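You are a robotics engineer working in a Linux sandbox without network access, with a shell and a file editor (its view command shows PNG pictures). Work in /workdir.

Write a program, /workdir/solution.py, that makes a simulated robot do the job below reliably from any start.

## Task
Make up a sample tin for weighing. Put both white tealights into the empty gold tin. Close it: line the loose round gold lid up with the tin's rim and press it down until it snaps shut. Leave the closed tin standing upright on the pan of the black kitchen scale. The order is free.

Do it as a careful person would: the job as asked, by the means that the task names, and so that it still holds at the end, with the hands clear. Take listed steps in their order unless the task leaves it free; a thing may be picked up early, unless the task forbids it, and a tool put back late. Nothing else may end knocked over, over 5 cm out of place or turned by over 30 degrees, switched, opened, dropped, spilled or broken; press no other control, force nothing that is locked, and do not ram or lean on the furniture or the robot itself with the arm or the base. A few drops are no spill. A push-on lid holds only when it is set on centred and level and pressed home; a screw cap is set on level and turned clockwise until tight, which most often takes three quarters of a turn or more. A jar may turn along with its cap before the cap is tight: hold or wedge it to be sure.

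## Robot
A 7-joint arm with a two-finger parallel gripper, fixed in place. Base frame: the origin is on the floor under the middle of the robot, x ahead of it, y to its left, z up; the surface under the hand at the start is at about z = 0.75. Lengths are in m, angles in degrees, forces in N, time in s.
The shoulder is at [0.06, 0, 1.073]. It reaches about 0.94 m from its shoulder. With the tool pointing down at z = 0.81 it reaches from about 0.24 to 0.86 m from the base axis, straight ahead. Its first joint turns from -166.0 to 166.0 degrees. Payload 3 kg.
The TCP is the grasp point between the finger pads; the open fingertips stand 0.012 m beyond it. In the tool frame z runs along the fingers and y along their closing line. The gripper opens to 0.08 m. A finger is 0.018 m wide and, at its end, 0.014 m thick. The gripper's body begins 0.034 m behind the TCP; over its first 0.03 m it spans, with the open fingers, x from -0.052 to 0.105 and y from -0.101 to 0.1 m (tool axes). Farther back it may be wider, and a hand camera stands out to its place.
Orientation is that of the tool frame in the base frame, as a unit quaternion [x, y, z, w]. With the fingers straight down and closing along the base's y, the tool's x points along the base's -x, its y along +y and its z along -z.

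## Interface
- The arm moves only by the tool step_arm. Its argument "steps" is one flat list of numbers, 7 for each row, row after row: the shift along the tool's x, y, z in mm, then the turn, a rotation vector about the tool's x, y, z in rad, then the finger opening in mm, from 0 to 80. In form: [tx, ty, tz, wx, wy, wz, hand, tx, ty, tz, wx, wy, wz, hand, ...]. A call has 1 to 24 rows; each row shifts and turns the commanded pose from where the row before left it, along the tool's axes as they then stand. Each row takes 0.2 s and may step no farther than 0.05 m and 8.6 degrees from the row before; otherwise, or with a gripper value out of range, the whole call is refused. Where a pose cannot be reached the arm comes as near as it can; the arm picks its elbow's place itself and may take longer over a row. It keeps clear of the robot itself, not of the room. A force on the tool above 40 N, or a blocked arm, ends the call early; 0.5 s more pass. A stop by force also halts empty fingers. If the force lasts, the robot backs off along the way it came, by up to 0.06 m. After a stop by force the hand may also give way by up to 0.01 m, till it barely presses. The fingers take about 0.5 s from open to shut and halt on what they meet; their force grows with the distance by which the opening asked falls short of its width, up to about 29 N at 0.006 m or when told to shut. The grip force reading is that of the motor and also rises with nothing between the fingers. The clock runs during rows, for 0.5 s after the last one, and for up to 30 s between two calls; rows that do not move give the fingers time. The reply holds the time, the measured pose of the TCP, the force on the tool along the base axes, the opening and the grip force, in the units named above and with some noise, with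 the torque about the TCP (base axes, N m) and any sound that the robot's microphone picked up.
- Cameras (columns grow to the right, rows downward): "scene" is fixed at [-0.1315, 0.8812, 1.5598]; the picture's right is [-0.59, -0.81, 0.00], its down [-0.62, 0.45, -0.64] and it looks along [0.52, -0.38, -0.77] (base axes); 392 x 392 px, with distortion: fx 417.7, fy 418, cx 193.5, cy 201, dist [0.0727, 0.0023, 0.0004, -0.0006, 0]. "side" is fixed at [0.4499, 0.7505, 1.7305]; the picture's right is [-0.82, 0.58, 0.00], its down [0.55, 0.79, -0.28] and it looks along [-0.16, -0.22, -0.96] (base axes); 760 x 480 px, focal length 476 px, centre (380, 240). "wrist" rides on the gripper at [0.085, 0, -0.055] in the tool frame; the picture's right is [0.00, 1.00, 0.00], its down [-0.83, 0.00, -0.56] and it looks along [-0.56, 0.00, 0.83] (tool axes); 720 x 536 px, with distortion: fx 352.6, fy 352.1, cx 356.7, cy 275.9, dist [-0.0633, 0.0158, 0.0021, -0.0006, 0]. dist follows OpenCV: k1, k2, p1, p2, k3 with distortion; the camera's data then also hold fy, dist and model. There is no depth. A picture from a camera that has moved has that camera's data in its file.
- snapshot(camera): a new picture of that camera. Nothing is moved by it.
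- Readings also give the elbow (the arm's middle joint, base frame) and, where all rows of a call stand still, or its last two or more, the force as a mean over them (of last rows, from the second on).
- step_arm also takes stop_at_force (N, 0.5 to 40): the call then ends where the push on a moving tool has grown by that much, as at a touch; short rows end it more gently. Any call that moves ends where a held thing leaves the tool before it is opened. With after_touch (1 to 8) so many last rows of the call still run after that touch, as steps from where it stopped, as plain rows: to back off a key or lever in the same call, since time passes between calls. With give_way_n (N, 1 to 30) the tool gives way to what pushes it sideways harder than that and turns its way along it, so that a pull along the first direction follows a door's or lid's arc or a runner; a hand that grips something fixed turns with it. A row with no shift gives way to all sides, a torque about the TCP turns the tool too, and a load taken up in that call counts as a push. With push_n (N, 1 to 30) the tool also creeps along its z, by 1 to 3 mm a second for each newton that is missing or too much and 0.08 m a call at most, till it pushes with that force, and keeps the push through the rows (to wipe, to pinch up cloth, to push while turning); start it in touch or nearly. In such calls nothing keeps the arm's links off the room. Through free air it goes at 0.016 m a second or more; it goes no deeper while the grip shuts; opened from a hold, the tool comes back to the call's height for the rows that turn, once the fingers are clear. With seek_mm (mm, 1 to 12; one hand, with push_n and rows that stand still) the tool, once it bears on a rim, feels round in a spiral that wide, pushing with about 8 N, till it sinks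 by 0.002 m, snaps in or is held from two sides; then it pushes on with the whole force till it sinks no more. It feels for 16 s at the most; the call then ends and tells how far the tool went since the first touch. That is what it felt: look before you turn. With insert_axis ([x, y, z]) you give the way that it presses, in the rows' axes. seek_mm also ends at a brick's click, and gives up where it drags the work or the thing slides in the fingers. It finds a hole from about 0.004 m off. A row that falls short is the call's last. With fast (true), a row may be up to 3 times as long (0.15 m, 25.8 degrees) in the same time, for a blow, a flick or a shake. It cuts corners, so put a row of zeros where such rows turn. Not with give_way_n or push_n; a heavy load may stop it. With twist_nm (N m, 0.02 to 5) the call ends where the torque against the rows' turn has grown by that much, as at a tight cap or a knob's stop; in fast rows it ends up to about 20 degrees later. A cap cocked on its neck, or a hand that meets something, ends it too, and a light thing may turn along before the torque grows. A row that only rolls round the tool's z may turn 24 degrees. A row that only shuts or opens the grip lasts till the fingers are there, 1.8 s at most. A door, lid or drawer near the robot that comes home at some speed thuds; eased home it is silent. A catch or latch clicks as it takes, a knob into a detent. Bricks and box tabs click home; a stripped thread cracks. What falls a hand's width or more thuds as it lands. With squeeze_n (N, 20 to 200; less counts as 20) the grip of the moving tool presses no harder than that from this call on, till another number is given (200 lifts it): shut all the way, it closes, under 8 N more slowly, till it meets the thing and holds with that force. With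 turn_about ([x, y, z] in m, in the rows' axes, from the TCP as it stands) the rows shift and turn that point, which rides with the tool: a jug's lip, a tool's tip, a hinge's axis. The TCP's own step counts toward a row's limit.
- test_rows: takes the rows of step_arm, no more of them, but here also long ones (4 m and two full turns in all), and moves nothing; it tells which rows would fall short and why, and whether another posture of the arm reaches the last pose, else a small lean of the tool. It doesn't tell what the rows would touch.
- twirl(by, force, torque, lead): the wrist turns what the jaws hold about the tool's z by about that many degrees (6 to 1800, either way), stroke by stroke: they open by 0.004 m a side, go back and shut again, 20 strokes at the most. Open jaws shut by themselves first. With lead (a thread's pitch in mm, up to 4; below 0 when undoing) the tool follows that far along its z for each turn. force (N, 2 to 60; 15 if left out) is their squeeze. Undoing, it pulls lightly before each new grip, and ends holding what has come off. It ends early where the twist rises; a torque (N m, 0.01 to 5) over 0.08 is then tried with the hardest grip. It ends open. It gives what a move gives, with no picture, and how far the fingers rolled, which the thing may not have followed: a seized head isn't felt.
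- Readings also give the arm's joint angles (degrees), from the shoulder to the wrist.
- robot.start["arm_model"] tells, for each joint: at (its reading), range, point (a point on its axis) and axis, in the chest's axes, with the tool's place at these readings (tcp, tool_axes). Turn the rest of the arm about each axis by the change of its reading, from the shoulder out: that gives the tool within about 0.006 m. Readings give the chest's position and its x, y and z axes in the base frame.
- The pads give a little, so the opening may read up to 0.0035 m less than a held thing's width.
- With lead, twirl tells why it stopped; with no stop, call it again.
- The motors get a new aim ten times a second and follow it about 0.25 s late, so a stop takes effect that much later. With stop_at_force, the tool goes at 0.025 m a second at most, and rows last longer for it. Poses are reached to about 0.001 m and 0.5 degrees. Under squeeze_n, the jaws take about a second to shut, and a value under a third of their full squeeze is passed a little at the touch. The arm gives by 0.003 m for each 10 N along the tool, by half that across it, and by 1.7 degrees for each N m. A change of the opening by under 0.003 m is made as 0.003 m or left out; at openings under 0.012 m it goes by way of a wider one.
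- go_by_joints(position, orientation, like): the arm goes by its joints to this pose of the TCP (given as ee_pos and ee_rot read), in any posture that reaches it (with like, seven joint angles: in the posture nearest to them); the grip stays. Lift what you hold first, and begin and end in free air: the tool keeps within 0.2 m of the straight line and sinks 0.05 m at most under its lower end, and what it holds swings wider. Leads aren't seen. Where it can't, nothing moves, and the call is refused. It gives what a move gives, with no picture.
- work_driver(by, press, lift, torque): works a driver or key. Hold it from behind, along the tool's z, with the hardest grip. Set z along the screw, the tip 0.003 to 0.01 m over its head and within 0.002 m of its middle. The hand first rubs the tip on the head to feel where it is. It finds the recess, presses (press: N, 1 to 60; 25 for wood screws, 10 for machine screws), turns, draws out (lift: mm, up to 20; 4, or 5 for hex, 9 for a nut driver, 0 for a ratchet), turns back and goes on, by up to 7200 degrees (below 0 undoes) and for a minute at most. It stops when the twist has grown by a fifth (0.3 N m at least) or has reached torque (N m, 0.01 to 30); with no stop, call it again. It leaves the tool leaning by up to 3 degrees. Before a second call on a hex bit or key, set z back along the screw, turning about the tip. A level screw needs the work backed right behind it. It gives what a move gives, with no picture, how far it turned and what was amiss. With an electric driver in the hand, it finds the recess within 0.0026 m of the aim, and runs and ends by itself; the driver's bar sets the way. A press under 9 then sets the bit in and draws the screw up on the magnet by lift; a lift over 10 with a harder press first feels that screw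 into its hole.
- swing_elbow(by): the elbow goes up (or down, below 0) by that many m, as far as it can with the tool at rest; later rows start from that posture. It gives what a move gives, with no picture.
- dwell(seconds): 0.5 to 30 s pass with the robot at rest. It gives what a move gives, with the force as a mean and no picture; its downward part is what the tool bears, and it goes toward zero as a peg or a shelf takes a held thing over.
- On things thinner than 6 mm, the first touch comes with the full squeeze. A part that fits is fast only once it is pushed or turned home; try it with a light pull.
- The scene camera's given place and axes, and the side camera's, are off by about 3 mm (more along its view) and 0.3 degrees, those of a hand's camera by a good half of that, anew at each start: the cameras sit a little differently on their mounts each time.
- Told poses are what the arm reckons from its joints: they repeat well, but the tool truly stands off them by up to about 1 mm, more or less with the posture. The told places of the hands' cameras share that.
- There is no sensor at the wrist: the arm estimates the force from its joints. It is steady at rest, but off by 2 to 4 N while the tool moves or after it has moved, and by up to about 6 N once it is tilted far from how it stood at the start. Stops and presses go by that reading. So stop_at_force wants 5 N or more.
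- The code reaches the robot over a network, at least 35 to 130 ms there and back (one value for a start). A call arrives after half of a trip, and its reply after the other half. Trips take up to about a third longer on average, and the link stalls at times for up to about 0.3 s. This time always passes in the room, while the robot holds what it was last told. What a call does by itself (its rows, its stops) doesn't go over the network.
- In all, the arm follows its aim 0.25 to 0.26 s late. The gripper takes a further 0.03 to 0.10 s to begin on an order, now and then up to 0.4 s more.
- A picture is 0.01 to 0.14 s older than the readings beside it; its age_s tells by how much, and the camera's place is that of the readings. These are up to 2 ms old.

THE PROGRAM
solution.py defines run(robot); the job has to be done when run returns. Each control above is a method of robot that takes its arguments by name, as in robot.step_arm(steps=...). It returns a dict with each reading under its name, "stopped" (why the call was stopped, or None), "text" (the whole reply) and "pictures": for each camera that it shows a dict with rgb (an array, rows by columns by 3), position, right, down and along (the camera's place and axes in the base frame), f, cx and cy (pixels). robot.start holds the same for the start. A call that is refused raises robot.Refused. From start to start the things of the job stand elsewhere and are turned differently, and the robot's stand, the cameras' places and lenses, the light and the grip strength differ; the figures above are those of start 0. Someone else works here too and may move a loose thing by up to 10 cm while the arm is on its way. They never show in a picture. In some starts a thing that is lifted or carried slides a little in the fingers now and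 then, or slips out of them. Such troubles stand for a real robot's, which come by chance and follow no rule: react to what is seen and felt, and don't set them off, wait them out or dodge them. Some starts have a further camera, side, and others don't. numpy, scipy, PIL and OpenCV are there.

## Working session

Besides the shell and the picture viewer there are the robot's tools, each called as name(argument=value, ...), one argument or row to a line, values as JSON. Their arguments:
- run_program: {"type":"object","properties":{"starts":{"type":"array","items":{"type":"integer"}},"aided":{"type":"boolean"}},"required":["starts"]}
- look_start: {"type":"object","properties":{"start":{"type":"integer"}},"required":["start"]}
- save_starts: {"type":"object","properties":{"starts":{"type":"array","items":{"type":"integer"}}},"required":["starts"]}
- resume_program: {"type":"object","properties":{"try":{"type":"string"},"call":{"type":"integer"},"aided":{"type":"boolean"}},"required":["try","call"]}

Start 0 reads:
time_s: 0.0
ee_pos: [0.3917, 0.3997, 1.0553]
ee_rot: [0.0, 1.0, 0.0, 0.0]
ft_force: [0.0, 0.0, 0.0]
ft_torque: [0.0, 0.0, 0.0]
gripper_width: 0.08
finger_force: 0.0
joint angles: [50.0, -3.8, 0.3, 125.5, 0.0, 58.3, 50.3]
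elbow: [0.0989, 0.0472, 1.3941]
chest position: [-0.0002, 0.0, 1.0729]
chest axes: [[1.0, 0.0, 0.0], [0.0, 1.0, 0.0], [0.0, 0.0, 1.0]]
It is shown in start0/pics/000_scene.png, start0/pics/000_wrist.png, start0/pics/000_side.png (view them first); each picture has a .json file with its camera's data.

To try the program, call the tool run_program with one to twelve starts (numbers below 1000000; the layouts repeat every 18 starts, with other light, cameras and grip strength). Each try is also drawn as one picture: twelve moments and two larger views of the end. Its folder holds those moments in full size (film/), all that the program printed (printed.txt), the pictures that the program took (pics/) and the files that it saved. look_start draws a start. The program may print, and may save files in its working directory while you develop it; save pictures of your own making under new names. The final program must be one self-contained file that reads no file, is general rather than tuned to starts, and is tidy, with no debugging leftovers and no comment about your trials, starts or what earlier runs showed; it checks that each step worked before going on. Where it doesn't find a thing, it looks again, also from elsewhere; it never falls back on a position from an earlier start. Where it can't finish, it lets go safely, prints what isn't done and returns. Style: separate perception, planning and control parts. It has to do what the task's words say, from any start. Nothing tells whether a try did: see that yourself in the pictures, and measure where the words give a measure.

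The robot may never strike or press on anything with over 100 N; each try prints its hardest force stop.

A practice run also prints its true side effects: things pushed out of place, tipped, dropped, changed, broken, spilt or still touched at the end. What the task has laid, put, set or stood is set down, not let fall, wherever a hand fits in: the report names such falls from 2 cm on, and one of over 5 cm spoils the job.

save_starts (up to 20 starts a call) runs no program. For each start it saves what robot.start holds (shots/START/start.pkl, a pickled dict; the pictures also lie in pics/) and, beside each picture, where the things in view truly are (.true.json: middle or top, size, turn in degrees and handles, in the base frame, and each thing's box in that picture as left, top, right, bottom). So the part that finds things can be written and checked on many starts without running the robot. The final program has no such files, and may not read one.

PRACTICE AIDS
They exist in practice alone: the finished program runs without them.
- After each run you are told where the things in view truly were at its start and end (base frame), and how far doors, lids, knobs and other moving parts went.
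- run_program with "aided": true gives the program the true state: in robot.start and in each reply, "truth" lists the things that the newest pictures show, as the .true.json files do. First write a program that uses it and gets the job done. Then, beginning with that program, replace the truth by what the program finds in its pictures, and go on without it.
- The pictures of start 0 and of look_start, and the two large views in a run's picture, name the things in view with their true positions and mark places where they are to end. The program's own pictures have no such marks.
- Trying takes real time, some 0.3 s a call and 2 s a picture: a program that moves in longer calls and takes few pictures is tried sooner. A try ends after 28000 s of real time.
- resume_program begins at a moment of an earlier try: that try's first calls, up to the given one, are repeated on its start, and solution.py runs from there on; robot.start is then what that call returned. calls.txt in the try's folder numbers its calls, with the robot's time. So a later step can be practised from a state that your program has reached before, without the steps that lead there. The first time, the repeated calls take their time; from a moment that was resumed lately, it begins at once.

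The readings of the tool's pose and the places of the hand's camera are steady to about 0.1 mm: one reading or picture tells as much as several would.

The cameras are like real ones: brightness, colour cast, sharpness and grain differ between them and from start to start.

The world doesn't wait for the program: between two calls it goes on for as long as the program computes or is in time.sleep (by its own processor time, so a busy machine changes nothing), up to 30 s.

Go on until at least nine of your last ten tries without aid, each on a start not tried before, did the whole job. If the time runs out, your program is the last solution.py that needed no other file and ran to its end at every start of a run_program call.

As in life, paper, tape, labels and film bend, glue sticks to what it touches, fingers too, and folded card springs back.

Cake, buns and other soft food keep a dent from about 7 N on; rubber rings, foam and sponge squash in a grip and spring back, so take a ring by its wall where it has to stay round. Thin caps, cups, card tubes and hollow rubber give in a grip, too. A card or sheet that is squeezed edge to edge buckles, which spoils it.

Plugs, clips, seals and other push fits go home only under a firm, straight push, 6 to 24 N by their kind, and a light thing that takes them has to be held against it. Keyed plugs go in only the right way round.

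```bash
cd /workdir; ls -laR . | head -50; cat start0/pics/*.json; nproc; python3 -c "import cv2,scipy,numpy;print(cv2.__version__,scipy.__version__,numpy.__version__)"; pip list 2>/dev/null
```

```text
.:
total 16
drwxr-xr-x  4 agent agent 4096 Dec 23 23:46 .
drwxr-xr-x 22 root  root  4096 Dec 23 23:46 ..
drwxr-xr-x  2 agent agent 4096 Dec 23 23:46 pics
drwxr-xr-x  3 agent agent 4096 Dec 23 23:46 start0

./pics:
total 8
drwxr-xr-x 2 agent agent 4096 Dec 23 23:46 .
drwxr-xr-x 4 agent agent 4096 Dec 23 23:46 ..

./start0:
total 12
drwxr-xr-x 3 agent agent 4096 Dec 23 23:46 .
drwxr-xr-x 4 agent agent 4096 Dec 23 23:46 ..
drwxr-xr-x 2 agent agent 4096 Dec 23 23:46 pics

./start0/pics:
total 1336
drwxr-xr-x 2 agent agent   4096 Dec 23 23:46 .
drwxr-xr-x 3 agent agent   4096 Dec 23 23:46 ..
-rw-r--r-- 1 agent agent    276 Jan  1  1970 000_scene.json
-rw-r--r-- 1 agent agent 217931 Jan  1  1970 000_scene.png
-rw-r--r-- 1 agent agent    197 Jan  1  1970 000_side.json
-rw-r--r-- 1 agent agent 614564 Jan  1  1970 000_side.png
-rw-r--r-- 1 agent agent    272 Jan  1  1970 000_wrist.json
-rw-r--r-- 1 agent agent 506796 Jan  1  1970 000_wrist.png
{"position": [-0.1315, 0.8812, 1.5598], "right": [-0.592, -0.8059, 0.0], "down": [-0.6192, 0.4548, -0.6401], "along": [0.5159, -0.379, -0.7683], "f": 417.7, "cx": 193.5, "cy": 201.0, "fy": 418.0, "dist": [0.0727, 0.0023, 0.0004, -0.0006, 0], "model": "radial", "age_s": 0.025}{"position": [0.4499, 0.7505, 1.7305], "right": [-0.8176, 0.5758, 0.0], "down": [0.5536, 0.7861, -0.275], "along": [-0.1584, -0.2249, -0.9614], "f": 476.0, "cx": 380.0, "cy": 240.0, "age_s": 0.039}{"position": [0.307, 0.3989, 1.1099], "right": [0.0013, 1.0, 0.0008], "down": [0.826, -0.0015, 0.5638], "along": [0.5638, -0.0001, -0.826], "f": 352.6, "cx": 356.7, "cy": 275.9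, "fy": 352.1, "dist": [-0.0633, 0.0158, 0.0021, -0.0006, 0], "model": "radial", "age_s": 0.042}2
4.12.0 1.16.1 2.3.5
```

View /workdir/start0/pics/000_scene.png

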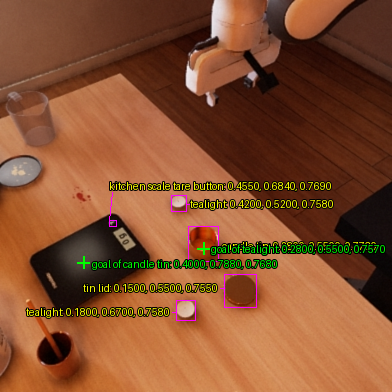

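View /workdir/start0/pics/000_wrist.png

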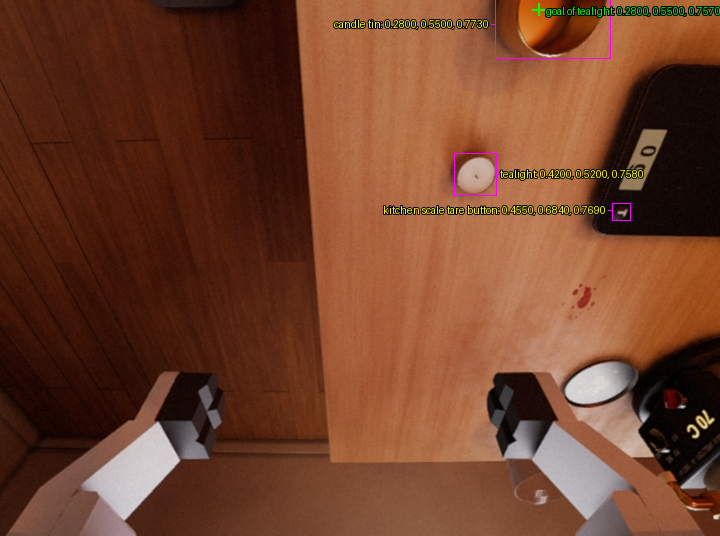

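View /workdir/start0/pics/000_side.png

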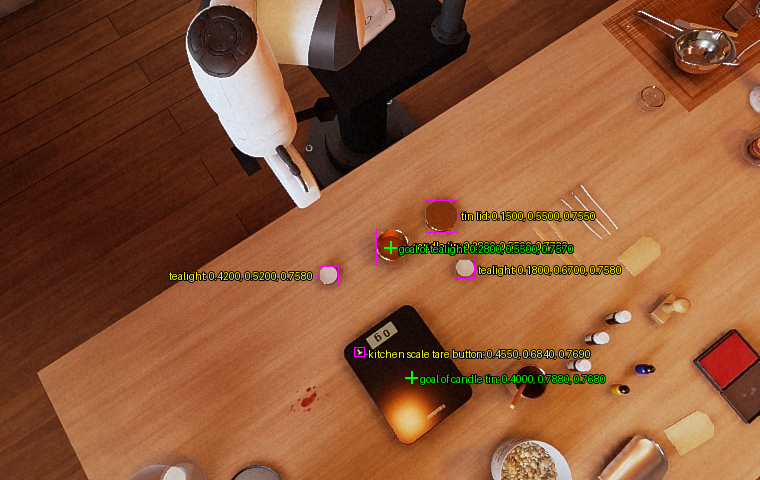

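save_starts(
  starts=[0,1,2,3,4,5,6,7,8,9,10,11,12,13,14,15,16,17],
)

```text
shots/0: start.pkl, pics/000_scene.true.json, pics/000_wrist.true.json, pics/000_side.true.json
shots/1: start.pkl, pics/000_scene.true.json, pics/000_wrist.true.json, pics/000_side.true.json
shots/2: start.pkl, pics/000_scene.true.json, pics/000_wrist.true.json, pics/000_side.true.json
shots/3: start.pkl, pics/000_scene.true.json, pics/000_wrist.true.json, pics/000_side.true.json
shots/4: start.pkl, pics/000_scene.true.json, pics/000_wrist.true.json, pics/000_side.true.json
shots/5: start.pkl, pics/000_scene.true.json, pics/000_wrist.true.json, pics/000_side.true.json
shots/6: start.pkl, pics/000_scene.true.json, pics/000_wrist.true.json, pics/000_side.true.json
shots/7: start.pkl, pics/000_scene.true.json, pics/000_wrist.true.json, pics/000_side.true.json
shots/8: start.pkl, pics/000_scene.true.json, pics/000_wrist.true.json, pics/000_side.true.json
shots/9: start.pkl, pics/000_scene.true.json, pics/000_wrist.true.json, pics/000_side.true.json
shots/10: start.pkl, pics/000_scene.true.json, pics/000_wrist.true.json, pics/000_side.true.json
shots/11: start.pkl, pics/000_scene.true.json, pics/000_wrist.true.json, pics/000_side.true.json
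shots/12: start.pkl, pics/000_scene.true.json, pics/000_wrist.true.json, pics/000_side.true.json
shots/13: start.pkl, pics/000_scene.true.json, pics/000_wrist.true.json, pics/000_side.true.json
shots/14: start.pkl, pics/000_scene.true.json, pics/000_wrist.true.json, pics/000_side.true.json
shots/15: start.pkl, pics/000_scene.true.json, pics/000_wrist.true.json, pics/000_side.true.json
shots/16: start.pkl, pics/000_scene.true.json, pics/000_wrist.true.json, pics/000_side.true.json
shots/17: start.pkl, pics/000_scene.true.json, pics/000_wrist.true.json, pics/000_side.true.json
```

```bash
cd /workdir; ls shots/0 shots/0/pics; cat shots/0/pics/000_side.true.json; echo; python3 -c "
import pickle
d=pickle.load(open('shots/0/start.pkl','rb'))
for k,v in d.items():
    if k!='pictures': print(k,repr(v))
for k,v in d['pictures'].items(): print(k,{a:(b if a!='rgb' else b.shape) for a,b in v.items()})
"
python3 - <<'E'
import json,pickle
for s in range(18):
    d=pickle.load(open(f'/workdir/shots/{s}/start.pkl','rb'))
    print(s,d['ee_pos'],d['ee_rot'],list(d['pictures']),d.get('chest position'), d['pictures']['scene']['position'],d['pictures']['scene']['along'])
    seen={}
    for c in ['scene','side','wrist']:
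        t=json.load(open(f'/workdir/shots/{s}/pics/000_{c}.true.json'))
        print('   ',c,str(t)[:0],end='')
E
```

```text
shots/0:
pics
start.pkl

shots/0/pics:
000_scene.json
000_scene.png
000_scene.true.json
000_side.json
000_side.png
000_side.true.json
000_wrist.json
000_wrist.png
000_wrist.true.json
{"time_s": 0.0, "things": [{"name": "tealight", "centre": [0.42, 0.52, 0.758], "size": [0.038, 0.038, 0.017], "yaw": 0.0, "tilt": 0, "foot_top_z": [0.75, 0.767], "box": [319, 266, 338, 285]}, {"name": "candle tin", "centre": [0.28, 0.55, 0.773], "size": [0.066, 0.066, 0.046], "yaw": 0.0, "tilt": 0, "foot_top_z": [0.75, 0.796], "box": [376, 229, 409, 265]}, {"name": "tealight", "centre": [0.18, 0.67, 0.758], "size": [0.038, 0.038, 0.017], "yaw": 0.0, "tilt": 0, "foot_top_z": [0.75, 0.767], "box": [455, 259, 474, 278]}, {"name": "kitchen scale pan", "top": [0.4, 0.788, 0.768], "size": [0.146, 0.14], "yaw": 0.0}, {"name": "kitchen scale tare button", "centre": [0.455, 0.684, 0.769], "handles": [[0.455, 0.684, 0.771]], "moves": "slides", "axis": [0.0, 0.0, -1.0], "now": -0.0, "shut_open": [0.0, 0.002], "box": [354, 347, 364, 356]}, {"name": "tin lid", "centre": [0.15, 0.55, 0.755], "size": [0.072, 0.07, 0.011], "yaw": 0.0, "tilt": 0, "foot_top_z": [0.75, 0.761], "box": [425, 200, 457, 232]}]}
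stopped None
text 'time_s: 0.0\nee_pos: [0.3917, 0.3997, 1.0553]\nee_rot: [0.0, 1.0, 0.0, 0.0]\nft_force: [0.0, 0.0, 0.0]\nft_torque: [0.0, 0.0, 0.0]\ngripper_width: 0.08\nfinger_force: 0.0\njoint angles: [50.0, -3.8, 0.3, 125.5, 0.0, 58.3, 50.3]\nelbow: [0.0989, 0.0472, 1.3941]\nchest position: [-0.0002, 0.0, 1.0729]\nchest axes: [[1.0, 0.0, 0.0], [0.0, 1.0, 0.0], [0.0, 0.0, 1.0]]'
time_s 0.0
ee_pos [0.3917, 0.3997, 1.0553]
ee_rot [0.0, 1.0, 0.0, 0.0]
ft_force [0.0, 0.0, 0.0]
ft_torque [0.0, 0.0, 0.0]
gripper_width 0.08
finger_force 0.0
joint angles [50.0, -3.8, 0.3, 125.5, 0.0, 58.3, 50.3]
elbow [0.0989, 0.0472, 1.3941]
chest position [-0.0002, 0.0, 1.0729]
chest axes [[1.0, 0.0, 0.0], [0.0, 1.0, 0.0], [0.0, 0.0, 1.0]]
arm_model {'at': [49.96, -3.81, 0.33, 125.52, 0.03, 58.26, 50.25], 'range': [[-164.0, 164.0], [-99.0, 99.0], [-164.0, 164.0], [6.0, 174.0], [-164.0, 164.0], [-33.0, 179.0], [-209.0, 119.0]], 'point': [[0.06, 0.0, 0.0], [0.06, 0.0, 0.0], [0.0465, -0.0161, 0.3153], [0.0991, 0.0473, 0.3208], [0.3356, 0.3319, 0.1891], [0.3356, 0.3319, 0.1891], [0.3918, 0.3996, 0.0822]], 'axis': [[0.0, 0.0, 1.0], [-0.7656, 0.6434, 0.0], [-0.0427, -0.0508, 0.9978], [-0.7693, 0.6389, -0.0004], [0.5437, 0.6543, -0.5256], [-0.7691, 0.6391, 0.0], [0.0003, 0.0004, -1.0]], 'slides': [False, False, False, False, False, False, False], 'tcp': [0.3919, 0.3997, -0.0178], 'tool_axes': [[-1.0, -0.0004, -0.0003], [-0.0004, 1.0, 0.0004], [0.0003, 0.0004, -1.0]]}
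scene {'position': array([-0.1315,  0.8812,  1.5598]), 'right': array([-0.592 , -0.8059,  0.    ]), 'down': array([-0.6192,  0.4548, -0.6401]), 'along': array([ 0.5159, -0.379 , -0.7683]), 'f': 417.7, 'cx': 193.5, 'cy': 201.0, 'fy': 418.0, 'dist': array([ 0.0727,  0.0023,  0.0004, -0.0006,  0.    ]), 'model': 'radial', 'age_s': 0.025, 'rgb': (392, 392, 3)}
wrist {'position': array([0.307 , 0.3989, 1.1099]), 'right': array([1.3e-03, 1.0e+00, 8.0e-04]), 'down': array([ 0.826 , -0.0015,  0.5638]), 'along': array([ 5.638e-01, -1.000e-04, -8.260e-01]), 'f': 352.6, 'cx': 356.7, 'cy': 275.9, 'fy': 352.1, 'dist': array([-0.0633,  0.0158,  0.0021, -0.0006,  0.    ]), 'model': 'radial', 'age_s': 0.042, 'rgb': (536, 720, 3)}
side {'position': array([0.4499, 0.7505, 1.7305]), 'right': array([-0.8176,  0.5758,  0.    ]), 'down': array([ 0.5536,  0.7861, -0.275 ]), 'along': array([-0.1584, -0.2249, -0.9614]), 'f': 476.0, 'cx': 380.0, 'cy': 240.0, 'age_s': 0.039, 'rgb': (480, 760, 3)}
0 [0.3917, 0.3997, 1.0553] [0.0, 1.0, 0.0, 0.0] ['scene', 'wrist', 'side'] [-0.0002, 0.0, 1.0729] [-0.1315  0.8812  1.5598] [ 0.5159 -0.379  -0.7683]
    scene     side     wrist 1 [0.061, 0.3937, 1.0878] [0.0, 1.0, 0.002, -0.001] ['scene', 'wrist', 'side'] [0.0, 0.0001, 1.0731] [0.7363 0.9775 1.4262] [-0.4847 -0.5696 -0.6638]
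    scene     side     wrist 2 [-0.1217, 0.3537, 1.1171] [0.0, 1.0, 0.0, -0.001] ['scene', 'wrist', 'side'] [0.0002, -0.0, 1.0732] [0.4033 0.8971 1.6449] [-0.2547 -0.4573 -0.852 ]
    scene     side     wrist 3 [-0.1759, 0.3708, 1.117] [0.0, 1.0, 0.0, 0.0] ['scene', 'wrist', 'side'] [0.0, 0.0, 1.0729] [0.6045 0.8331 1.5564] [-0.5012 -0.4082 -0.763 ]
    scene     side     wrist 4 [0.1787, 0.4806, 1.0376] [0.0, 1.0, 0.0, 0.0] ['scene', 'wrist', 'side'] [-0.0001, 0.0001, 1.0731] [0.8045 0.3803 1.5039] [-0.7042  0.0961 -0.7034]
    scene     side     wrist 5 [-0.1269, 0.4734, 1.0376] [0.001, 1.0, -0.001, -0.002] ['scene', 'wrist', 'side'] [0.0, -0.0001, 1.073] [0.7302 0.4605 1.5196] [-0.6997 -0.0105 -0.7143]
    scene     side     wrist 6 [0.3602, 0.3256, 1.048] [0.001, 1.0, 0.0, 0.0] ['scene', 'wrist', 'side'] [0.0, -0.0, 1.073] [-0.4431  1.2879  1.5609] [ 0.5427 -0.6359 -0.5488]
    scene     side     wrist 7 [0.4003, 0.3071, 1.0306] [0.0, 1.0, 0.0, 0.0] ['scene', 'wrist', 'side'] [0.0, -0.0001, 1.0728] [-0.3384  0.6333  1.5316] [ 0.6611 -0.1212 -0.7404]
    scene     side     wrist 8 [0.358, 0.4304, 1.0318] [0.0, 1.0, 0.0, 0.0] ['scene', 'wrist', 'side'] [0.0002, 0.0001, 1.0728] [ 0.6339 -0.0709  1.4241] [-0.4894  0.6216 -0.6117]
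    scene     side     wrist 9 [0.3572, 0.3284, 1.0682] [-0.001, 1.0, 0.0, 0.001] ['scene', 'wrist', 'side'] [-0.0, -0.0, 1.073] [ 0.8369 -0.1523  1.5232] [-0.4779  0.4976 -0.7239]
    scene     side     wrist 10 [0.2741, 0.4591, 1.0966] [0.0, 1.0, 0.0, -0.001] ['scene', 'wrist', 'side'] [0.0001, -0.0002, 1.073] [-0.2554  0.3811  1.5512] [ 0.639   0.1601 -0.7524]
    scene     side     wrist 11 [0.4102, 0.1581, 1.0857] [-0.001, 1.0, 0.0, 0.0] ['scene', 'wrist', 'side'] [0.0002, -0.0001, 1.0728] [0.7753 0.9416 1.402 ] [-0.2757 -0.7581 -0.591 ]
    scene     side     wrist 12 [0.1939, 0.4261, 1.0651] [-0.001, 1.0, 0.0, 0.001] ['scene', 'wrist', 'side'] [0.0001, -0.0, 1.0731] [-0.1594  0.9799  1.5045] [ 0.4127 -0.5841 -0.699 ]
    scene     side     wrist 13 [0.5176, 0.0282, 1.0743] [0.0, 1.0, 0.0, 0.0] ['scene', 'wrist', 'side'] [0.0001, 0.0001, 1.073] [-0.08   -0.4582  1.5496] [ 0.5914  0.354  -0.7246]
    scene     side     wrist 14 [-0.0689, 0.4194, 1.0684] [0.001, 1.0, 0.0, 0.0] ['scene', 'wrist', 'side'] [0.0, 0.0001, 1.0732] [0.6055 0.6826 1.6   ] [-0.4846 -0.2739 -0.8307]
    scene     side     wrist 15 [0.5467, -0.0449, 1.0172] [0.0, 1.0, 0.0, 0.0] ['scene', 'wrist', 'side'] [0.0001, 0.0001, 1.073] [ 0.1677 -0.7103  1.4545] [ 0.2906  0.7151 -0.6357]
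    scene     side     wrist 16 [-0.163, 0.4568, 1.1132] [0.0, 1.0, 0.0, 0.0] ['scene', 'wrist', 'side'] [0.0, -0.0001, 1.0729] [ 0.4687 -0.164   1.3882] [-0.4063  0.7393 -0.5369]
    scene     side     wrist 17 [0.0272, 0.4982, 1.0895] [0.001, 1.0, 0.0, 0.0] ['scene', 'wrist', 'side'] [0.0001, 0.0, 1.0729] [0.8473 0.8192 1.4957] [-0.6296 -0.3066 -0.7139]
    scene     side     wrist 
```

```bash
cd /workdir; mkdir -p dev; cat > dev/common.py <<'E'
import json,pickle,glob,os
import numpy as np, cv2
def load(s):
    return pickle.load(open(f'/workdir/shots/{s}/start.pkl','rb'))
def truth(s):
    out=[]
    for f in sorted(glob.glob(f'/workdir/shots/{s}/pics/*.true.json')):
        for t in json.load(open(f))['things']:
            key=(t['name'],tuple(t.get('centre',t.get('top'))))
            if key not in [k for k,_ in out]: out.append((key,t))
    return [t for _,t in out]
def sheet(ims,cols,path,scale=1):
    h=max(i.shape[0] for i in ims);w=max(i.shape[1] for i in ims)
    rows=(len(ims)+cols-1)//cols
    S=np.zeros((rows*h,cols*w,3),np.uint8)
    for k,i in enumerate(ims):
        S[k//cols*h:k//cols*h+i.shape[0],k%cols*w:k%cols*w+i.shape[1]]=i
    if scale!=1: S=cv2.resize(S,None,fx=scale,fy=scale,interpolation=cv2.INTER_AREA if scale<1 else cv2.INTER_CUBIC)
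    cv2.imwrite(path,S[...,::-1])
E
cd dev; python3 - <<'E'
from common import *
for s in range(18):
    print(s)
    for t in sorted(truth(s),key=lambda t:t['name']):
        print('   ',t['name'],t.get('centre',t.get('top')),t.get('size'),t.get('yaw'),t.get('tilt'),t.get('foot_top_z'))
sheet([load(s)['pictures']['scene']['rgb'] for s in range(9)],3,'a.png',1.4)
sheet([load(s)['pictures']['scene']['rgb'] for s in range(9,18)],3,'b.png',1.4)
sheet([load(s)['pictures']['wrist']['rgb'] for s in range(18)],4,'c.png',0.65)
sheet([load(s)['pictures']['side']['rgb'] for s in range(18)],3,'d.png',0.7)
E
```

```text
0
    candle tin [0.28, 0.55, 0.773] [0.066, 0.066, 0.046] 0.0 0 [0.75, 0.796]
    kitchen scale pan [0.4, 0.788, 0.768] [0.146, 0.14] 0.0 None None
    kitchen scale tare button [0.455, 0.684, 0.769] None None None None
    tealight [0.42, 0.52, 0.758] [0.038, 0.038, 0.017] 0.0 0 [0.75, 0.767]
    tealight [0.18, 0.67, 0.758] [0.038, 0.038, 0.017] 0.0 0 [0.75, 0.767]
    tin lid [0.15, 0.55, 0.755] [0.072, 0.07, 0.011] 0.0 0 [0.75, 0.761]
1
    candle tin [0.28, 0.45, 0.773] [0.066, 0.066, 0.046] 0.0 0 [0.75, 0.796]
    kitchen scale pan [0.4, 0.688, 0.768] [0.146, 0.14] 0.0 None None
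    short candle wick [-0.095, 0.63, 0.756] [0.12, 0.012, 0.012] 96.0 0 [0.75, 0.762]
    short candle wick [-0.12, 0.63, 0.756] [0.12, 0.012, 0.012] 93.0 0 [0.75, 0.762]
    short candle wick [-0.146, 0.63, 0.756] [0.12, 0.012, 0.012] 90.0 0 [0.75, 0.762]
    tealight [0.42, 0.42, 0.758] [0.038, 0.038, 0.017] 0.0 0 [0.75, 0.767]
    tealight [0.18, 0.57, 0.758] [0.038, 0.038, 0.017] 0.0 0 [0.75, 0.767]
    tin lid [0.15, 0.45, 0.755] [0.072, 0.07, 0.011] 0.0 0 [0.75, 0.761]
    wooden wick holder [-0.005, 0.64, 0.751] [0.116, 0.01, 0.002] 95.0 0 [0.75, 0.752]
    wooden wick holder [-0.035, 0.64, 0.751] [0.116, 0.01, 0.002] 88.0 0 [0.75, 0.752]
2
    candle tin [0.18, 0.45, 0.773] [0.066, 0.066, 0.046] 0.0 0 [0.75, 0.796]
    kitchen scale pan [0.3, 0.688, 0.768] [0.146, 0.14] 0.0 None None
    tealight [0.32, 0.42, 0.758] [0.038, 0.038, 0.017] 0.0 0 [0.75, 0.767]
    tealight [0.08, 0.57, 0.758] [0.038, 0.038, 0.017] 0.0 0 [0.75, 0.767]
    tin lid [0.05, 0.45, 0.755] [0.072, 0.07, 0.011] 0.0 0 [0.75, 0.761]
3
    candle tin [0.13, 0.5, 0.773] [0.066, 0.066, 0.046] 0.0 0 [0.75, 0.796]
    kitchen scale pan [0.25, 0.738, 0.768] [0.146, 0.14] 0.0 None None
    tealight [0.27, 0.47, 0.758] [0.038, 0.038, 0.017] 0.0 0 [0.75, 0.767]
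    tealight [0.03, 0.62, 0.758] [0.038, 0.038, 0.017] 0.0 0 [0.75, 0.767]
    tin lid [0.0, 0.5, 0.755] [0.072, 0.07, 0.011] 0.0 0 [0.75, 0.761]
4
    candle tin [0.18, 0.45, 0.773] [0.066, 0.066, 0.046] 0.0 0 [0.75, 0.796]
    kitchen scale [0.3, 0.67, 0.759] [0.17, 0.22, 0.018] 0.0 0 [0.75, 0.768]
    kitchen scale pan [0.3, 0.688, 0.768] [0.146, 0.14] 0.0 None None
    kitchen scale tare button [0.355, 0.584, 0.769] None None None None
    stirrer pot [0.13, 0.81, 0.79] [0.062, 0.06, 0.08] 0.0 0 [0.75, 0.83]
    stirring stick [0.153, 0.81, 0.829] [0.008, 0.008, 0.17] 0.0 32 [0.755, 0.903]
    tealight [0.32, 0.42, 0.758] [0.038, 0.038, 0.017] 0.0 0 [0.75, 0.767]
    tealight [0.08, 0.57, 0.758] [0.038, 0.038, 0.017] 0.0 0 [0.75, 0.767]
    tin lid [0.05, 0.45, 0.755] [0.072, 0.07, 0.011] 0.0 0 [0.75, 0.761]
    wooden wick holder [-0.105, 0.64, 0.751] [0.116, 0.01, 0.002] 95.0 0 [0.75, 0.752]
5
    candle tin [0.13, 0.45, 0.773] [0.066, 0.066, 0.046] 0.0 0 [0.75, 0.796]
    fragrance bottle [-0.15, 0.825, 0.779] [0.024, 0.024, 0.058] -10.0 0 [0.75, 0.808]
    fragrance bottle [-0.088, 0.831, 0.779] [0.024, 0.024, 0.058] 2.0 0 [0.75, 0.808]
    fragrance bottle cap [-0.15, 0.825, 0.805] [0.021, 0.021, 0.018] -10.0 0 [0.796, 0.814]
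    fragrance bottle cap [-0.088, 0.831, 0.805] [0.021, 0.021, 0.018] 2.0 0 [0.796, 0.814]
    kitchen scale pan [0.25, 0.688, 0.768] [0.146, 0.14] 0.0 None None
    short candle wick [-0.245, 0.63, 0.756] [0.12, 0.012, 0.012] 96.0 0 [0.75, 0.762]
    short candle wick [-0.27, 0.63, 0.756] [0.12, 0.012, 0.012] 93.0 0 [0.75, 0.762]
    short candle wick [-0.296, 0.63, 0.756] [0.12, 0.012, 0.012] 90.0 0 [0.75, 0.762]
    tealight [0.27, 0.42, 0.758] [0.038, 0.038, 0.017] 0.0 0 [0.75, 0.767]
    tealight [0.03, 0.57, 0.758] [0.038, 0.038, 0.017] 0.0 0 [0.75, 0.767]
    tin lid [0.0, 0.45, 0.755] [0.072, 0.07, 0.011] 0.0 0 [0.75, 0.761]
    wooden gift tag [-0.295, 0.76, 0.751] [0.09, 0.052, 0.003] 3.0 0 [0.75, 0.753]
    wooden wick holder [-0.155, 0.64, 0.751] [0.116, 0.01, 0.002] 95.0 0 [0.75, 0.752]
    wooden wick holder [-0.185, 0.64, 0.751] [0.116, 0.01, 0.002] 88.0 0 [0.75, 0.752]
6
    candle tin [0.13, 0.5, 0.773] [0.066, 0.066, 0.046] 0.0 0 [0.75, 0.796]
    kitchen scale pan [0.25, 0.738, 0.768] [0.146, 0.14] 0.0 None None
    kitchen scale tare button [0.305, 0.634, 0.769] None None None None
    tealight [0.27, 0.47, 0.758] [0.038, 0.038, 0.017] 0.0 0 [0.75, 0.767]
    tealight [0.03, 0.62, 0.758] [0.038, 0.038, 0.017] 0.0 0 [0.75, 0.767]
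7
    candle tin [0.18, 0.55, 0.773] [0.066, 0.066, 0.046] 0.0 0 [0.75, 0.796]
    kitchen scale pan [0.3, 0.788, 0.768] [0.146, 0.14] 0.0 None None
    tealight [0.32, 0.52, 0.758] [0.038, 0.038, 0.017] 0.0 0 [0.75, 0.767]
    tealight [0.08, 0.67, 0.758] [0.038, 0.038, 0.017] 0.0 0 [0.75, 0.767]
8
    candle tin [0.23, 0.45, 0.773] [0.066, 0.066, 0.046] 0.0 0 [0.75, 0.796]
    kitchen scale [0.35, 0.67, 0.759] [0.17, 0.22, 0.018] 0.0 0 [0.75, 0.768]
    kitchen scale pan [0.35, 0.688, 0.768] [0.146, 0.14] 0.0 None None
    kitchen scale tare button [0.405, 0.584, 0.769] None None None None
    tealight [0.37, 0.42, 0.758] [0.038, 0.038, 0.017] 0.0 0 [0.75, 0.767]
    tealight [0.13, 0.57, 0.758] [0.038, 0.038, 0.017] 0.0 0 [0.75, 0.767]
    tin lid [0.1, 0.45, 0.755] [0.072, 0.07, 0.011] 0.0 0 [0.75, 0.761]
9
    candle tin [0.41, 0.297, 0.773] [0.066, 0.066, 0.046] -45.0 0 [0.75, 0.796]
    kitchen scale [0.651, 0.368, 0.759] [0.17, 0.22, 0.018] -45.0 0 [0.75, 0.768]
    kitchen scale pan [0.663, 0.38, 0.768] [0.146, 0.14] -45.0 None None
    kitchen scale tare button [0.629, 0.268, 0.769] None None None None
    stirring stick [0.645, 0.571, 0.829] [0.008, 0.008, 0.17] -45.0 32 [0.755, 0.903]
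    tealight [0.488, 0.177, 0.758] [0.038, 0.038, 0.017] -45.0 0 [0.75, 0.767]
    tealight [0.424, 0.453, 0.758] [0.038, 0.038, 0.017] -45.0 0 [0.75, 0.767]
    tin lid [0.318, 0.389, 0.755] [0.072, 0.07, 0.011] -45.0 0 [0.75, 0.761]
    wooden wick holder [0.343, 0.633, 0.751] [0.116, 0.01, 0.002] 50.0 0 [0.75, 0.752]
10
    candle tin [0.23, 0.55, 0.773] [0.066, 0.066, 0.046] 0.0 0 [0.75, 0.796]
    kitchen scale pan [0.35, 0.788, 0.768] [0.146, 0.14] 0.0 None None
    kitchen scale tare button [0.405, 0.684, 0.769] None None None None
    tealight [0.37, 0.52, 0.758] [0.038, 0.038, 0.017] 0.0 0 [0.75, 0.767]
    tealight [0.13, 0.67, 0.758] [0.038, 0.038, 0.017] 0.0 0 [0.75, 0.767]
    tin lid [0.1, 0.55, 0.755] [0.072, 0.07, 0.011] 0.0 0 [0.75, 0.761]
11
    candle tin [0.445, 0.332, 0.773] [0.066, 0.066, 0.046] -45.0 0 [0.75, 0.796]
    kitchen scale pan [0.699, 0.416, 0.768] [0.146, 0.14] -45.0 None None
    kitchen scale tare button [0.664, 0.303, 0.769] None None None None
    tealight [0.523, 0.212, 0.758] [0.038, 0.038, 0.017] -45.0 0 [0.75, 0.767]
    tealight [0.46, 0.488, 0.758] [0.038, 0.038, 0.017] -45.0 0 [0.75, 0.767]
    tin lid [0.354, 0.424, 0.755] [0.072, 0.07, 0.011] -45.0 0 [0.75, 0.761]
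12
    candle tin [0.13, 0.45, 0.773] [0.066, 0.066, 0.046] 0.0 0 [0.75, 0.796]
    kitchen scale [0.25, 0.67, 0.759] [0.17, 0.22, 0.018] 0.0 0 [0.75, 0.768]
    kitchen scale pan [0.25, 0.688, 0.768] [0.146, 0.14] 0.0 None None
    kitchen scale tare button [0.305, 0.584, 0.769] None None None None
    tealight [0.27, 0.42, 0.758] [0.038, 0.038, 0.017] 0.0 0 [0.75, 0.767]
    tealight [0.03, 0.57, 0.758] [0.038, 0.038, 0.017] 0.0 0 [0.75, 0.767]
    tin lid [0.0, 0.45, 0.755] [0.072, 0.07, 0.011] 0.0 0 [0.75, 0.761]
13
    candle tin [0.4, -0.18, 0.773] [0.066, 0.066, 0.046] -90.0 0 [0.75, 0.796]
    fragrance bottle [0.781, 0.038, 0.779] [0.024, 0.024, 0.058] -88.0 0 [0.75, 0.808]
    fragrance bottle [0.775, 0.1, 0.779] [0.024, 0.024, 0.058] -100.0 0 [0.75, 0.808]
    fragrance bottle cap [0.781, 0.038, 0.805] [0.021, 0.021, 0.018] -88.0 0 [0.796, 0.814]
    fragrance bottle cap [0.775, 0.1, 0.805] [0.021, 0.021, 0.018] -100.0 0 [0.796, 0.814]
    fragrance bottle cap [0.799, -0.024, 0.805] [0.021, 0.021, 0.018] -76.0 0 [0.796, 0.814]
    kitchen scale pan [0.638, -0.3, 0.768] [0.146, 0.14] -90.0 None None
    short candle wick [0.58, 0.195, 0.756] [0.12, 0.012, 0.012] 6.0 0 [0.75, 0.762]
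    short candle wick [0.58, 0.22, 0.756] [0.12, 0.012, 0.012] 3.0 0 [0.75, 0.762]
    short candle wick [0.58, 0.246, 0.756] [0.12, 0.012, 0.012] 0.0 0 [0.75, 0.762]
    stirring stick [0.76, -0.153, 0.829] [0.008, 0.008, 0.17] -90.0 32 [0.755, 0.903]
    tealight [0.37, -0.32, 0.758] [0.038, 0.038, 0.017] -90.0 0 [0.75, 0.767]
    tealight [0.52, -0.08, 0.758] [0.038, 0.038, 0.017] -90.0 0 [0.75, 0.767]
    tin lid [0.4, -0.05, 0.755] [0.072, 0.07, 0.011] -90.0 0 [0.75, 0.761]
    wooden wick holder [0.59, 0.105, 0.751] [0.116, 0.01, 0.002] 5.0 0 [0.75, 0.752]
    wooden wick holder [0.59, 0.135, 0.751] [0.116, 0.01, 0.002] -2.0 0 [0.75, 0.752]
14
    candle tin [0.13, 0.45, 0.773] [0.066, 0.066, 0.046] 0.0 0 [0.75, 0.796]
    kitchen scale pan [0.25, 0.688, 0.768] [0.146, 0.14] 0.0 None None
    short candle wick [-0.245, 0.63, 0.756] [0.12, 0.012, 0.012] 96.0 0 [0.75, 0.762]
    short candle wick [-0.27, 0.63, 0.756] [0.12, 0.012, 0.012] 93.0 0 [0.75, 0.762]
    short candle wick [-0.296, 0.63, 0.756] [0.12, 0.012, 0.012] 90.0 0 [0.75, 0.762]
    tealight [0.27, 0.42, 0.758] [0.038, 0.038, 0.017] 0.0 0 [0.75, 0.767]
    tealight [0.03, 0.57, 0.758] [0.038, 0.038, 0.017] 0.0 0 [0.75, 0.767]
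    tin lid [0.0, 0.45, 0.755] [0.072, 0.07, 0.011] 0.0 0 [0.75, 0.761]
    wooden wick holder [-0.155, 0.64, 0.751] [0.116, 0.01, 0.002] 95.0 0 [0.75, 0.752]
    wooden wick holder [-0.185, 0.64, 0.751] [0.116, 0.01, 0.002] 88.0 0 [0.75, 0.752]
15
    candle tin [0.4, -0.08, 0.773] [0.066, 0.066, 0.046] -90.0 0 [0.75, 0.796]
    fragrance bottle [0.799, 0.076, 0.779] [0.024, 0.024, 0.058] -76.0 0 [0.75, 0.808]
    fragrance bottle [0.781, 0.138, 0.779] [0.024, 0.024, 0.058] -88.0 0 [0.75, 0.808]
    fragrance bottle cap [0.799, 0.076, 0.805] [0.021, 0.021, 0.018] -76.0 0 [0.796, 0.814]
    fragrance bottle cap [0.781, 0.138, 0.805] [0.021, 0.021, 0.018] -88.0 0 [0.796, 0.814]
    fragrance bottle cap [0.775, 0.2, 0.805] [0.021, 0.021, 0.018] -100.0 0 [0.796, 0.814]
    kitchen scale [0.62, -0.2, 0.759] [0.17, 0.22, 0.018] -90.0 0 [0.75, 0.768]
    kitchen scale pan [0.638, -0.2, 0.768] [0.146, 0.14] -90.0 None None
    kitchen scale tare button [0.534, -0.255, 0.769] None None None None
    stirrer pot [0.76, -0.03, 0.79] [0.062, 0.06, 0.08] -90.0 0 [0.75, 0.83]
    stirring stick [0.76, -0.053, 0.829] [0.008, 0.008, 0.17] -90.0 32 [0.755, 0.903]
    tealight [0.37, -0.22, 0.758] [0.038, 0.038, 0.017] -90.0 0 [0.75, 0.767]
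    tealight [0.52, 0.02, 0.758] [0.038, 0.038, 0.017] -90.0 0 [0.75, 0.767]
    tin lid [0.4, 0.05, 0.755] [0.072, 0.07, 0.011] -90.0 0 [0.75, 0.761]
    wooden wick holder [0.59, 0.205, 0.751] [0.116, 0.01, 0.002] 5.0 0 [0.75, 0.752]
    wooden wick holder [0.59, 0.235, 0.751] [0.116, 0.01, 0.002] -2.0 0 [0.75, 0.752]
16
    candle tin [0.13, 0.45, 0.773] [0.066, 0.066, 0.046] 0.0 0 [0.75, 0.796]
    kitchen scale pan [0.25, 0.688, 0.768] [0.146, 0.14] 0.0 None None
    short candle wick [-0.245, 0.63, 0.756] [0.12, 0.012, 0.012] 96.0 0 [0.75, 0.762]
    short candle wick [-0.27, 0.63, 0.756] [0.12, 0.012, 0.012] 93.0 0 [0.75, 0.762]
    short candle wick [-0.296, 0.63, 0.756] [0.12, 0.012, 0.012] 90.0 0 [0.75, 0.762]
    tealight [0.27, 0.42, 0.758] [0.038, 0.038, 0.017] 0.0 0 [0.75, 0.767]
    tealight [0.03, 0.57, 0.758] [0.038, 0.038, 0.017] 0.0 0 [0.75, 0.767]
    tin lid [0.0, 0.45, 0.755] [0.072, 0.07, 0.011] 0.0 0 [0.75, 0.761]
    wooden wick holder [-0.155, 0.64, 0.751] [0.116, 0.01, 0.002] 95.0 0 [0.75, 0.752]
    wooden wick holder [-0.185, 0.64, 0.751] [0.116, 0.01, 0.002] 88.0 0 [0.75, 0.752]
17
    candle tin [0.28, 0.55, 0.773] [0.066, 0.066, 0.046] 0.0 0 [0.75, 0.796]
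    kitchen scale pan [0.4, 0.788, 0.768] [0.146, 0.14] 0.0 None None
    short candle wick [-0.095, 0.73, 0.756] [0.12, 0.012, 0.012] 96.0 0 [0.75, 0.762]
    short candle wick [-0.12, 0.73, 0.756] [0.12, 0.012, 0.012] 93.0 0 [0.75, 0.762]
    short candle wick [-0.146, 0.73, 0.756] [0.12, 0.012, 0.012] 90.0 0 [0.75, 0.762]
    tealight [0.42, 0.52, 0.758] [0.038, 0.038, 0.017] 0.0 0 [0.75, 0.767]
    tealight [0.18, 0.67, 0.758] [0.038, 0.038, 0.017] 0.0 0 [0.75, 0.767]
    tin lid [0.15, 0.55, 0.755] [0.072, 0.07, 0.011] 0.0 0 [0.75, 0.761]
    wooden wick holder [-0.005, 0.74, 0.751] [0.116, 0.01, 0.002] 95.0 0 [0.75, 0.752]
    wooden wick holder [-0.035, 0.74, 0.751] [0.116, 0.01, 0.002] 88.0 0 [0.75, 0.752]
```

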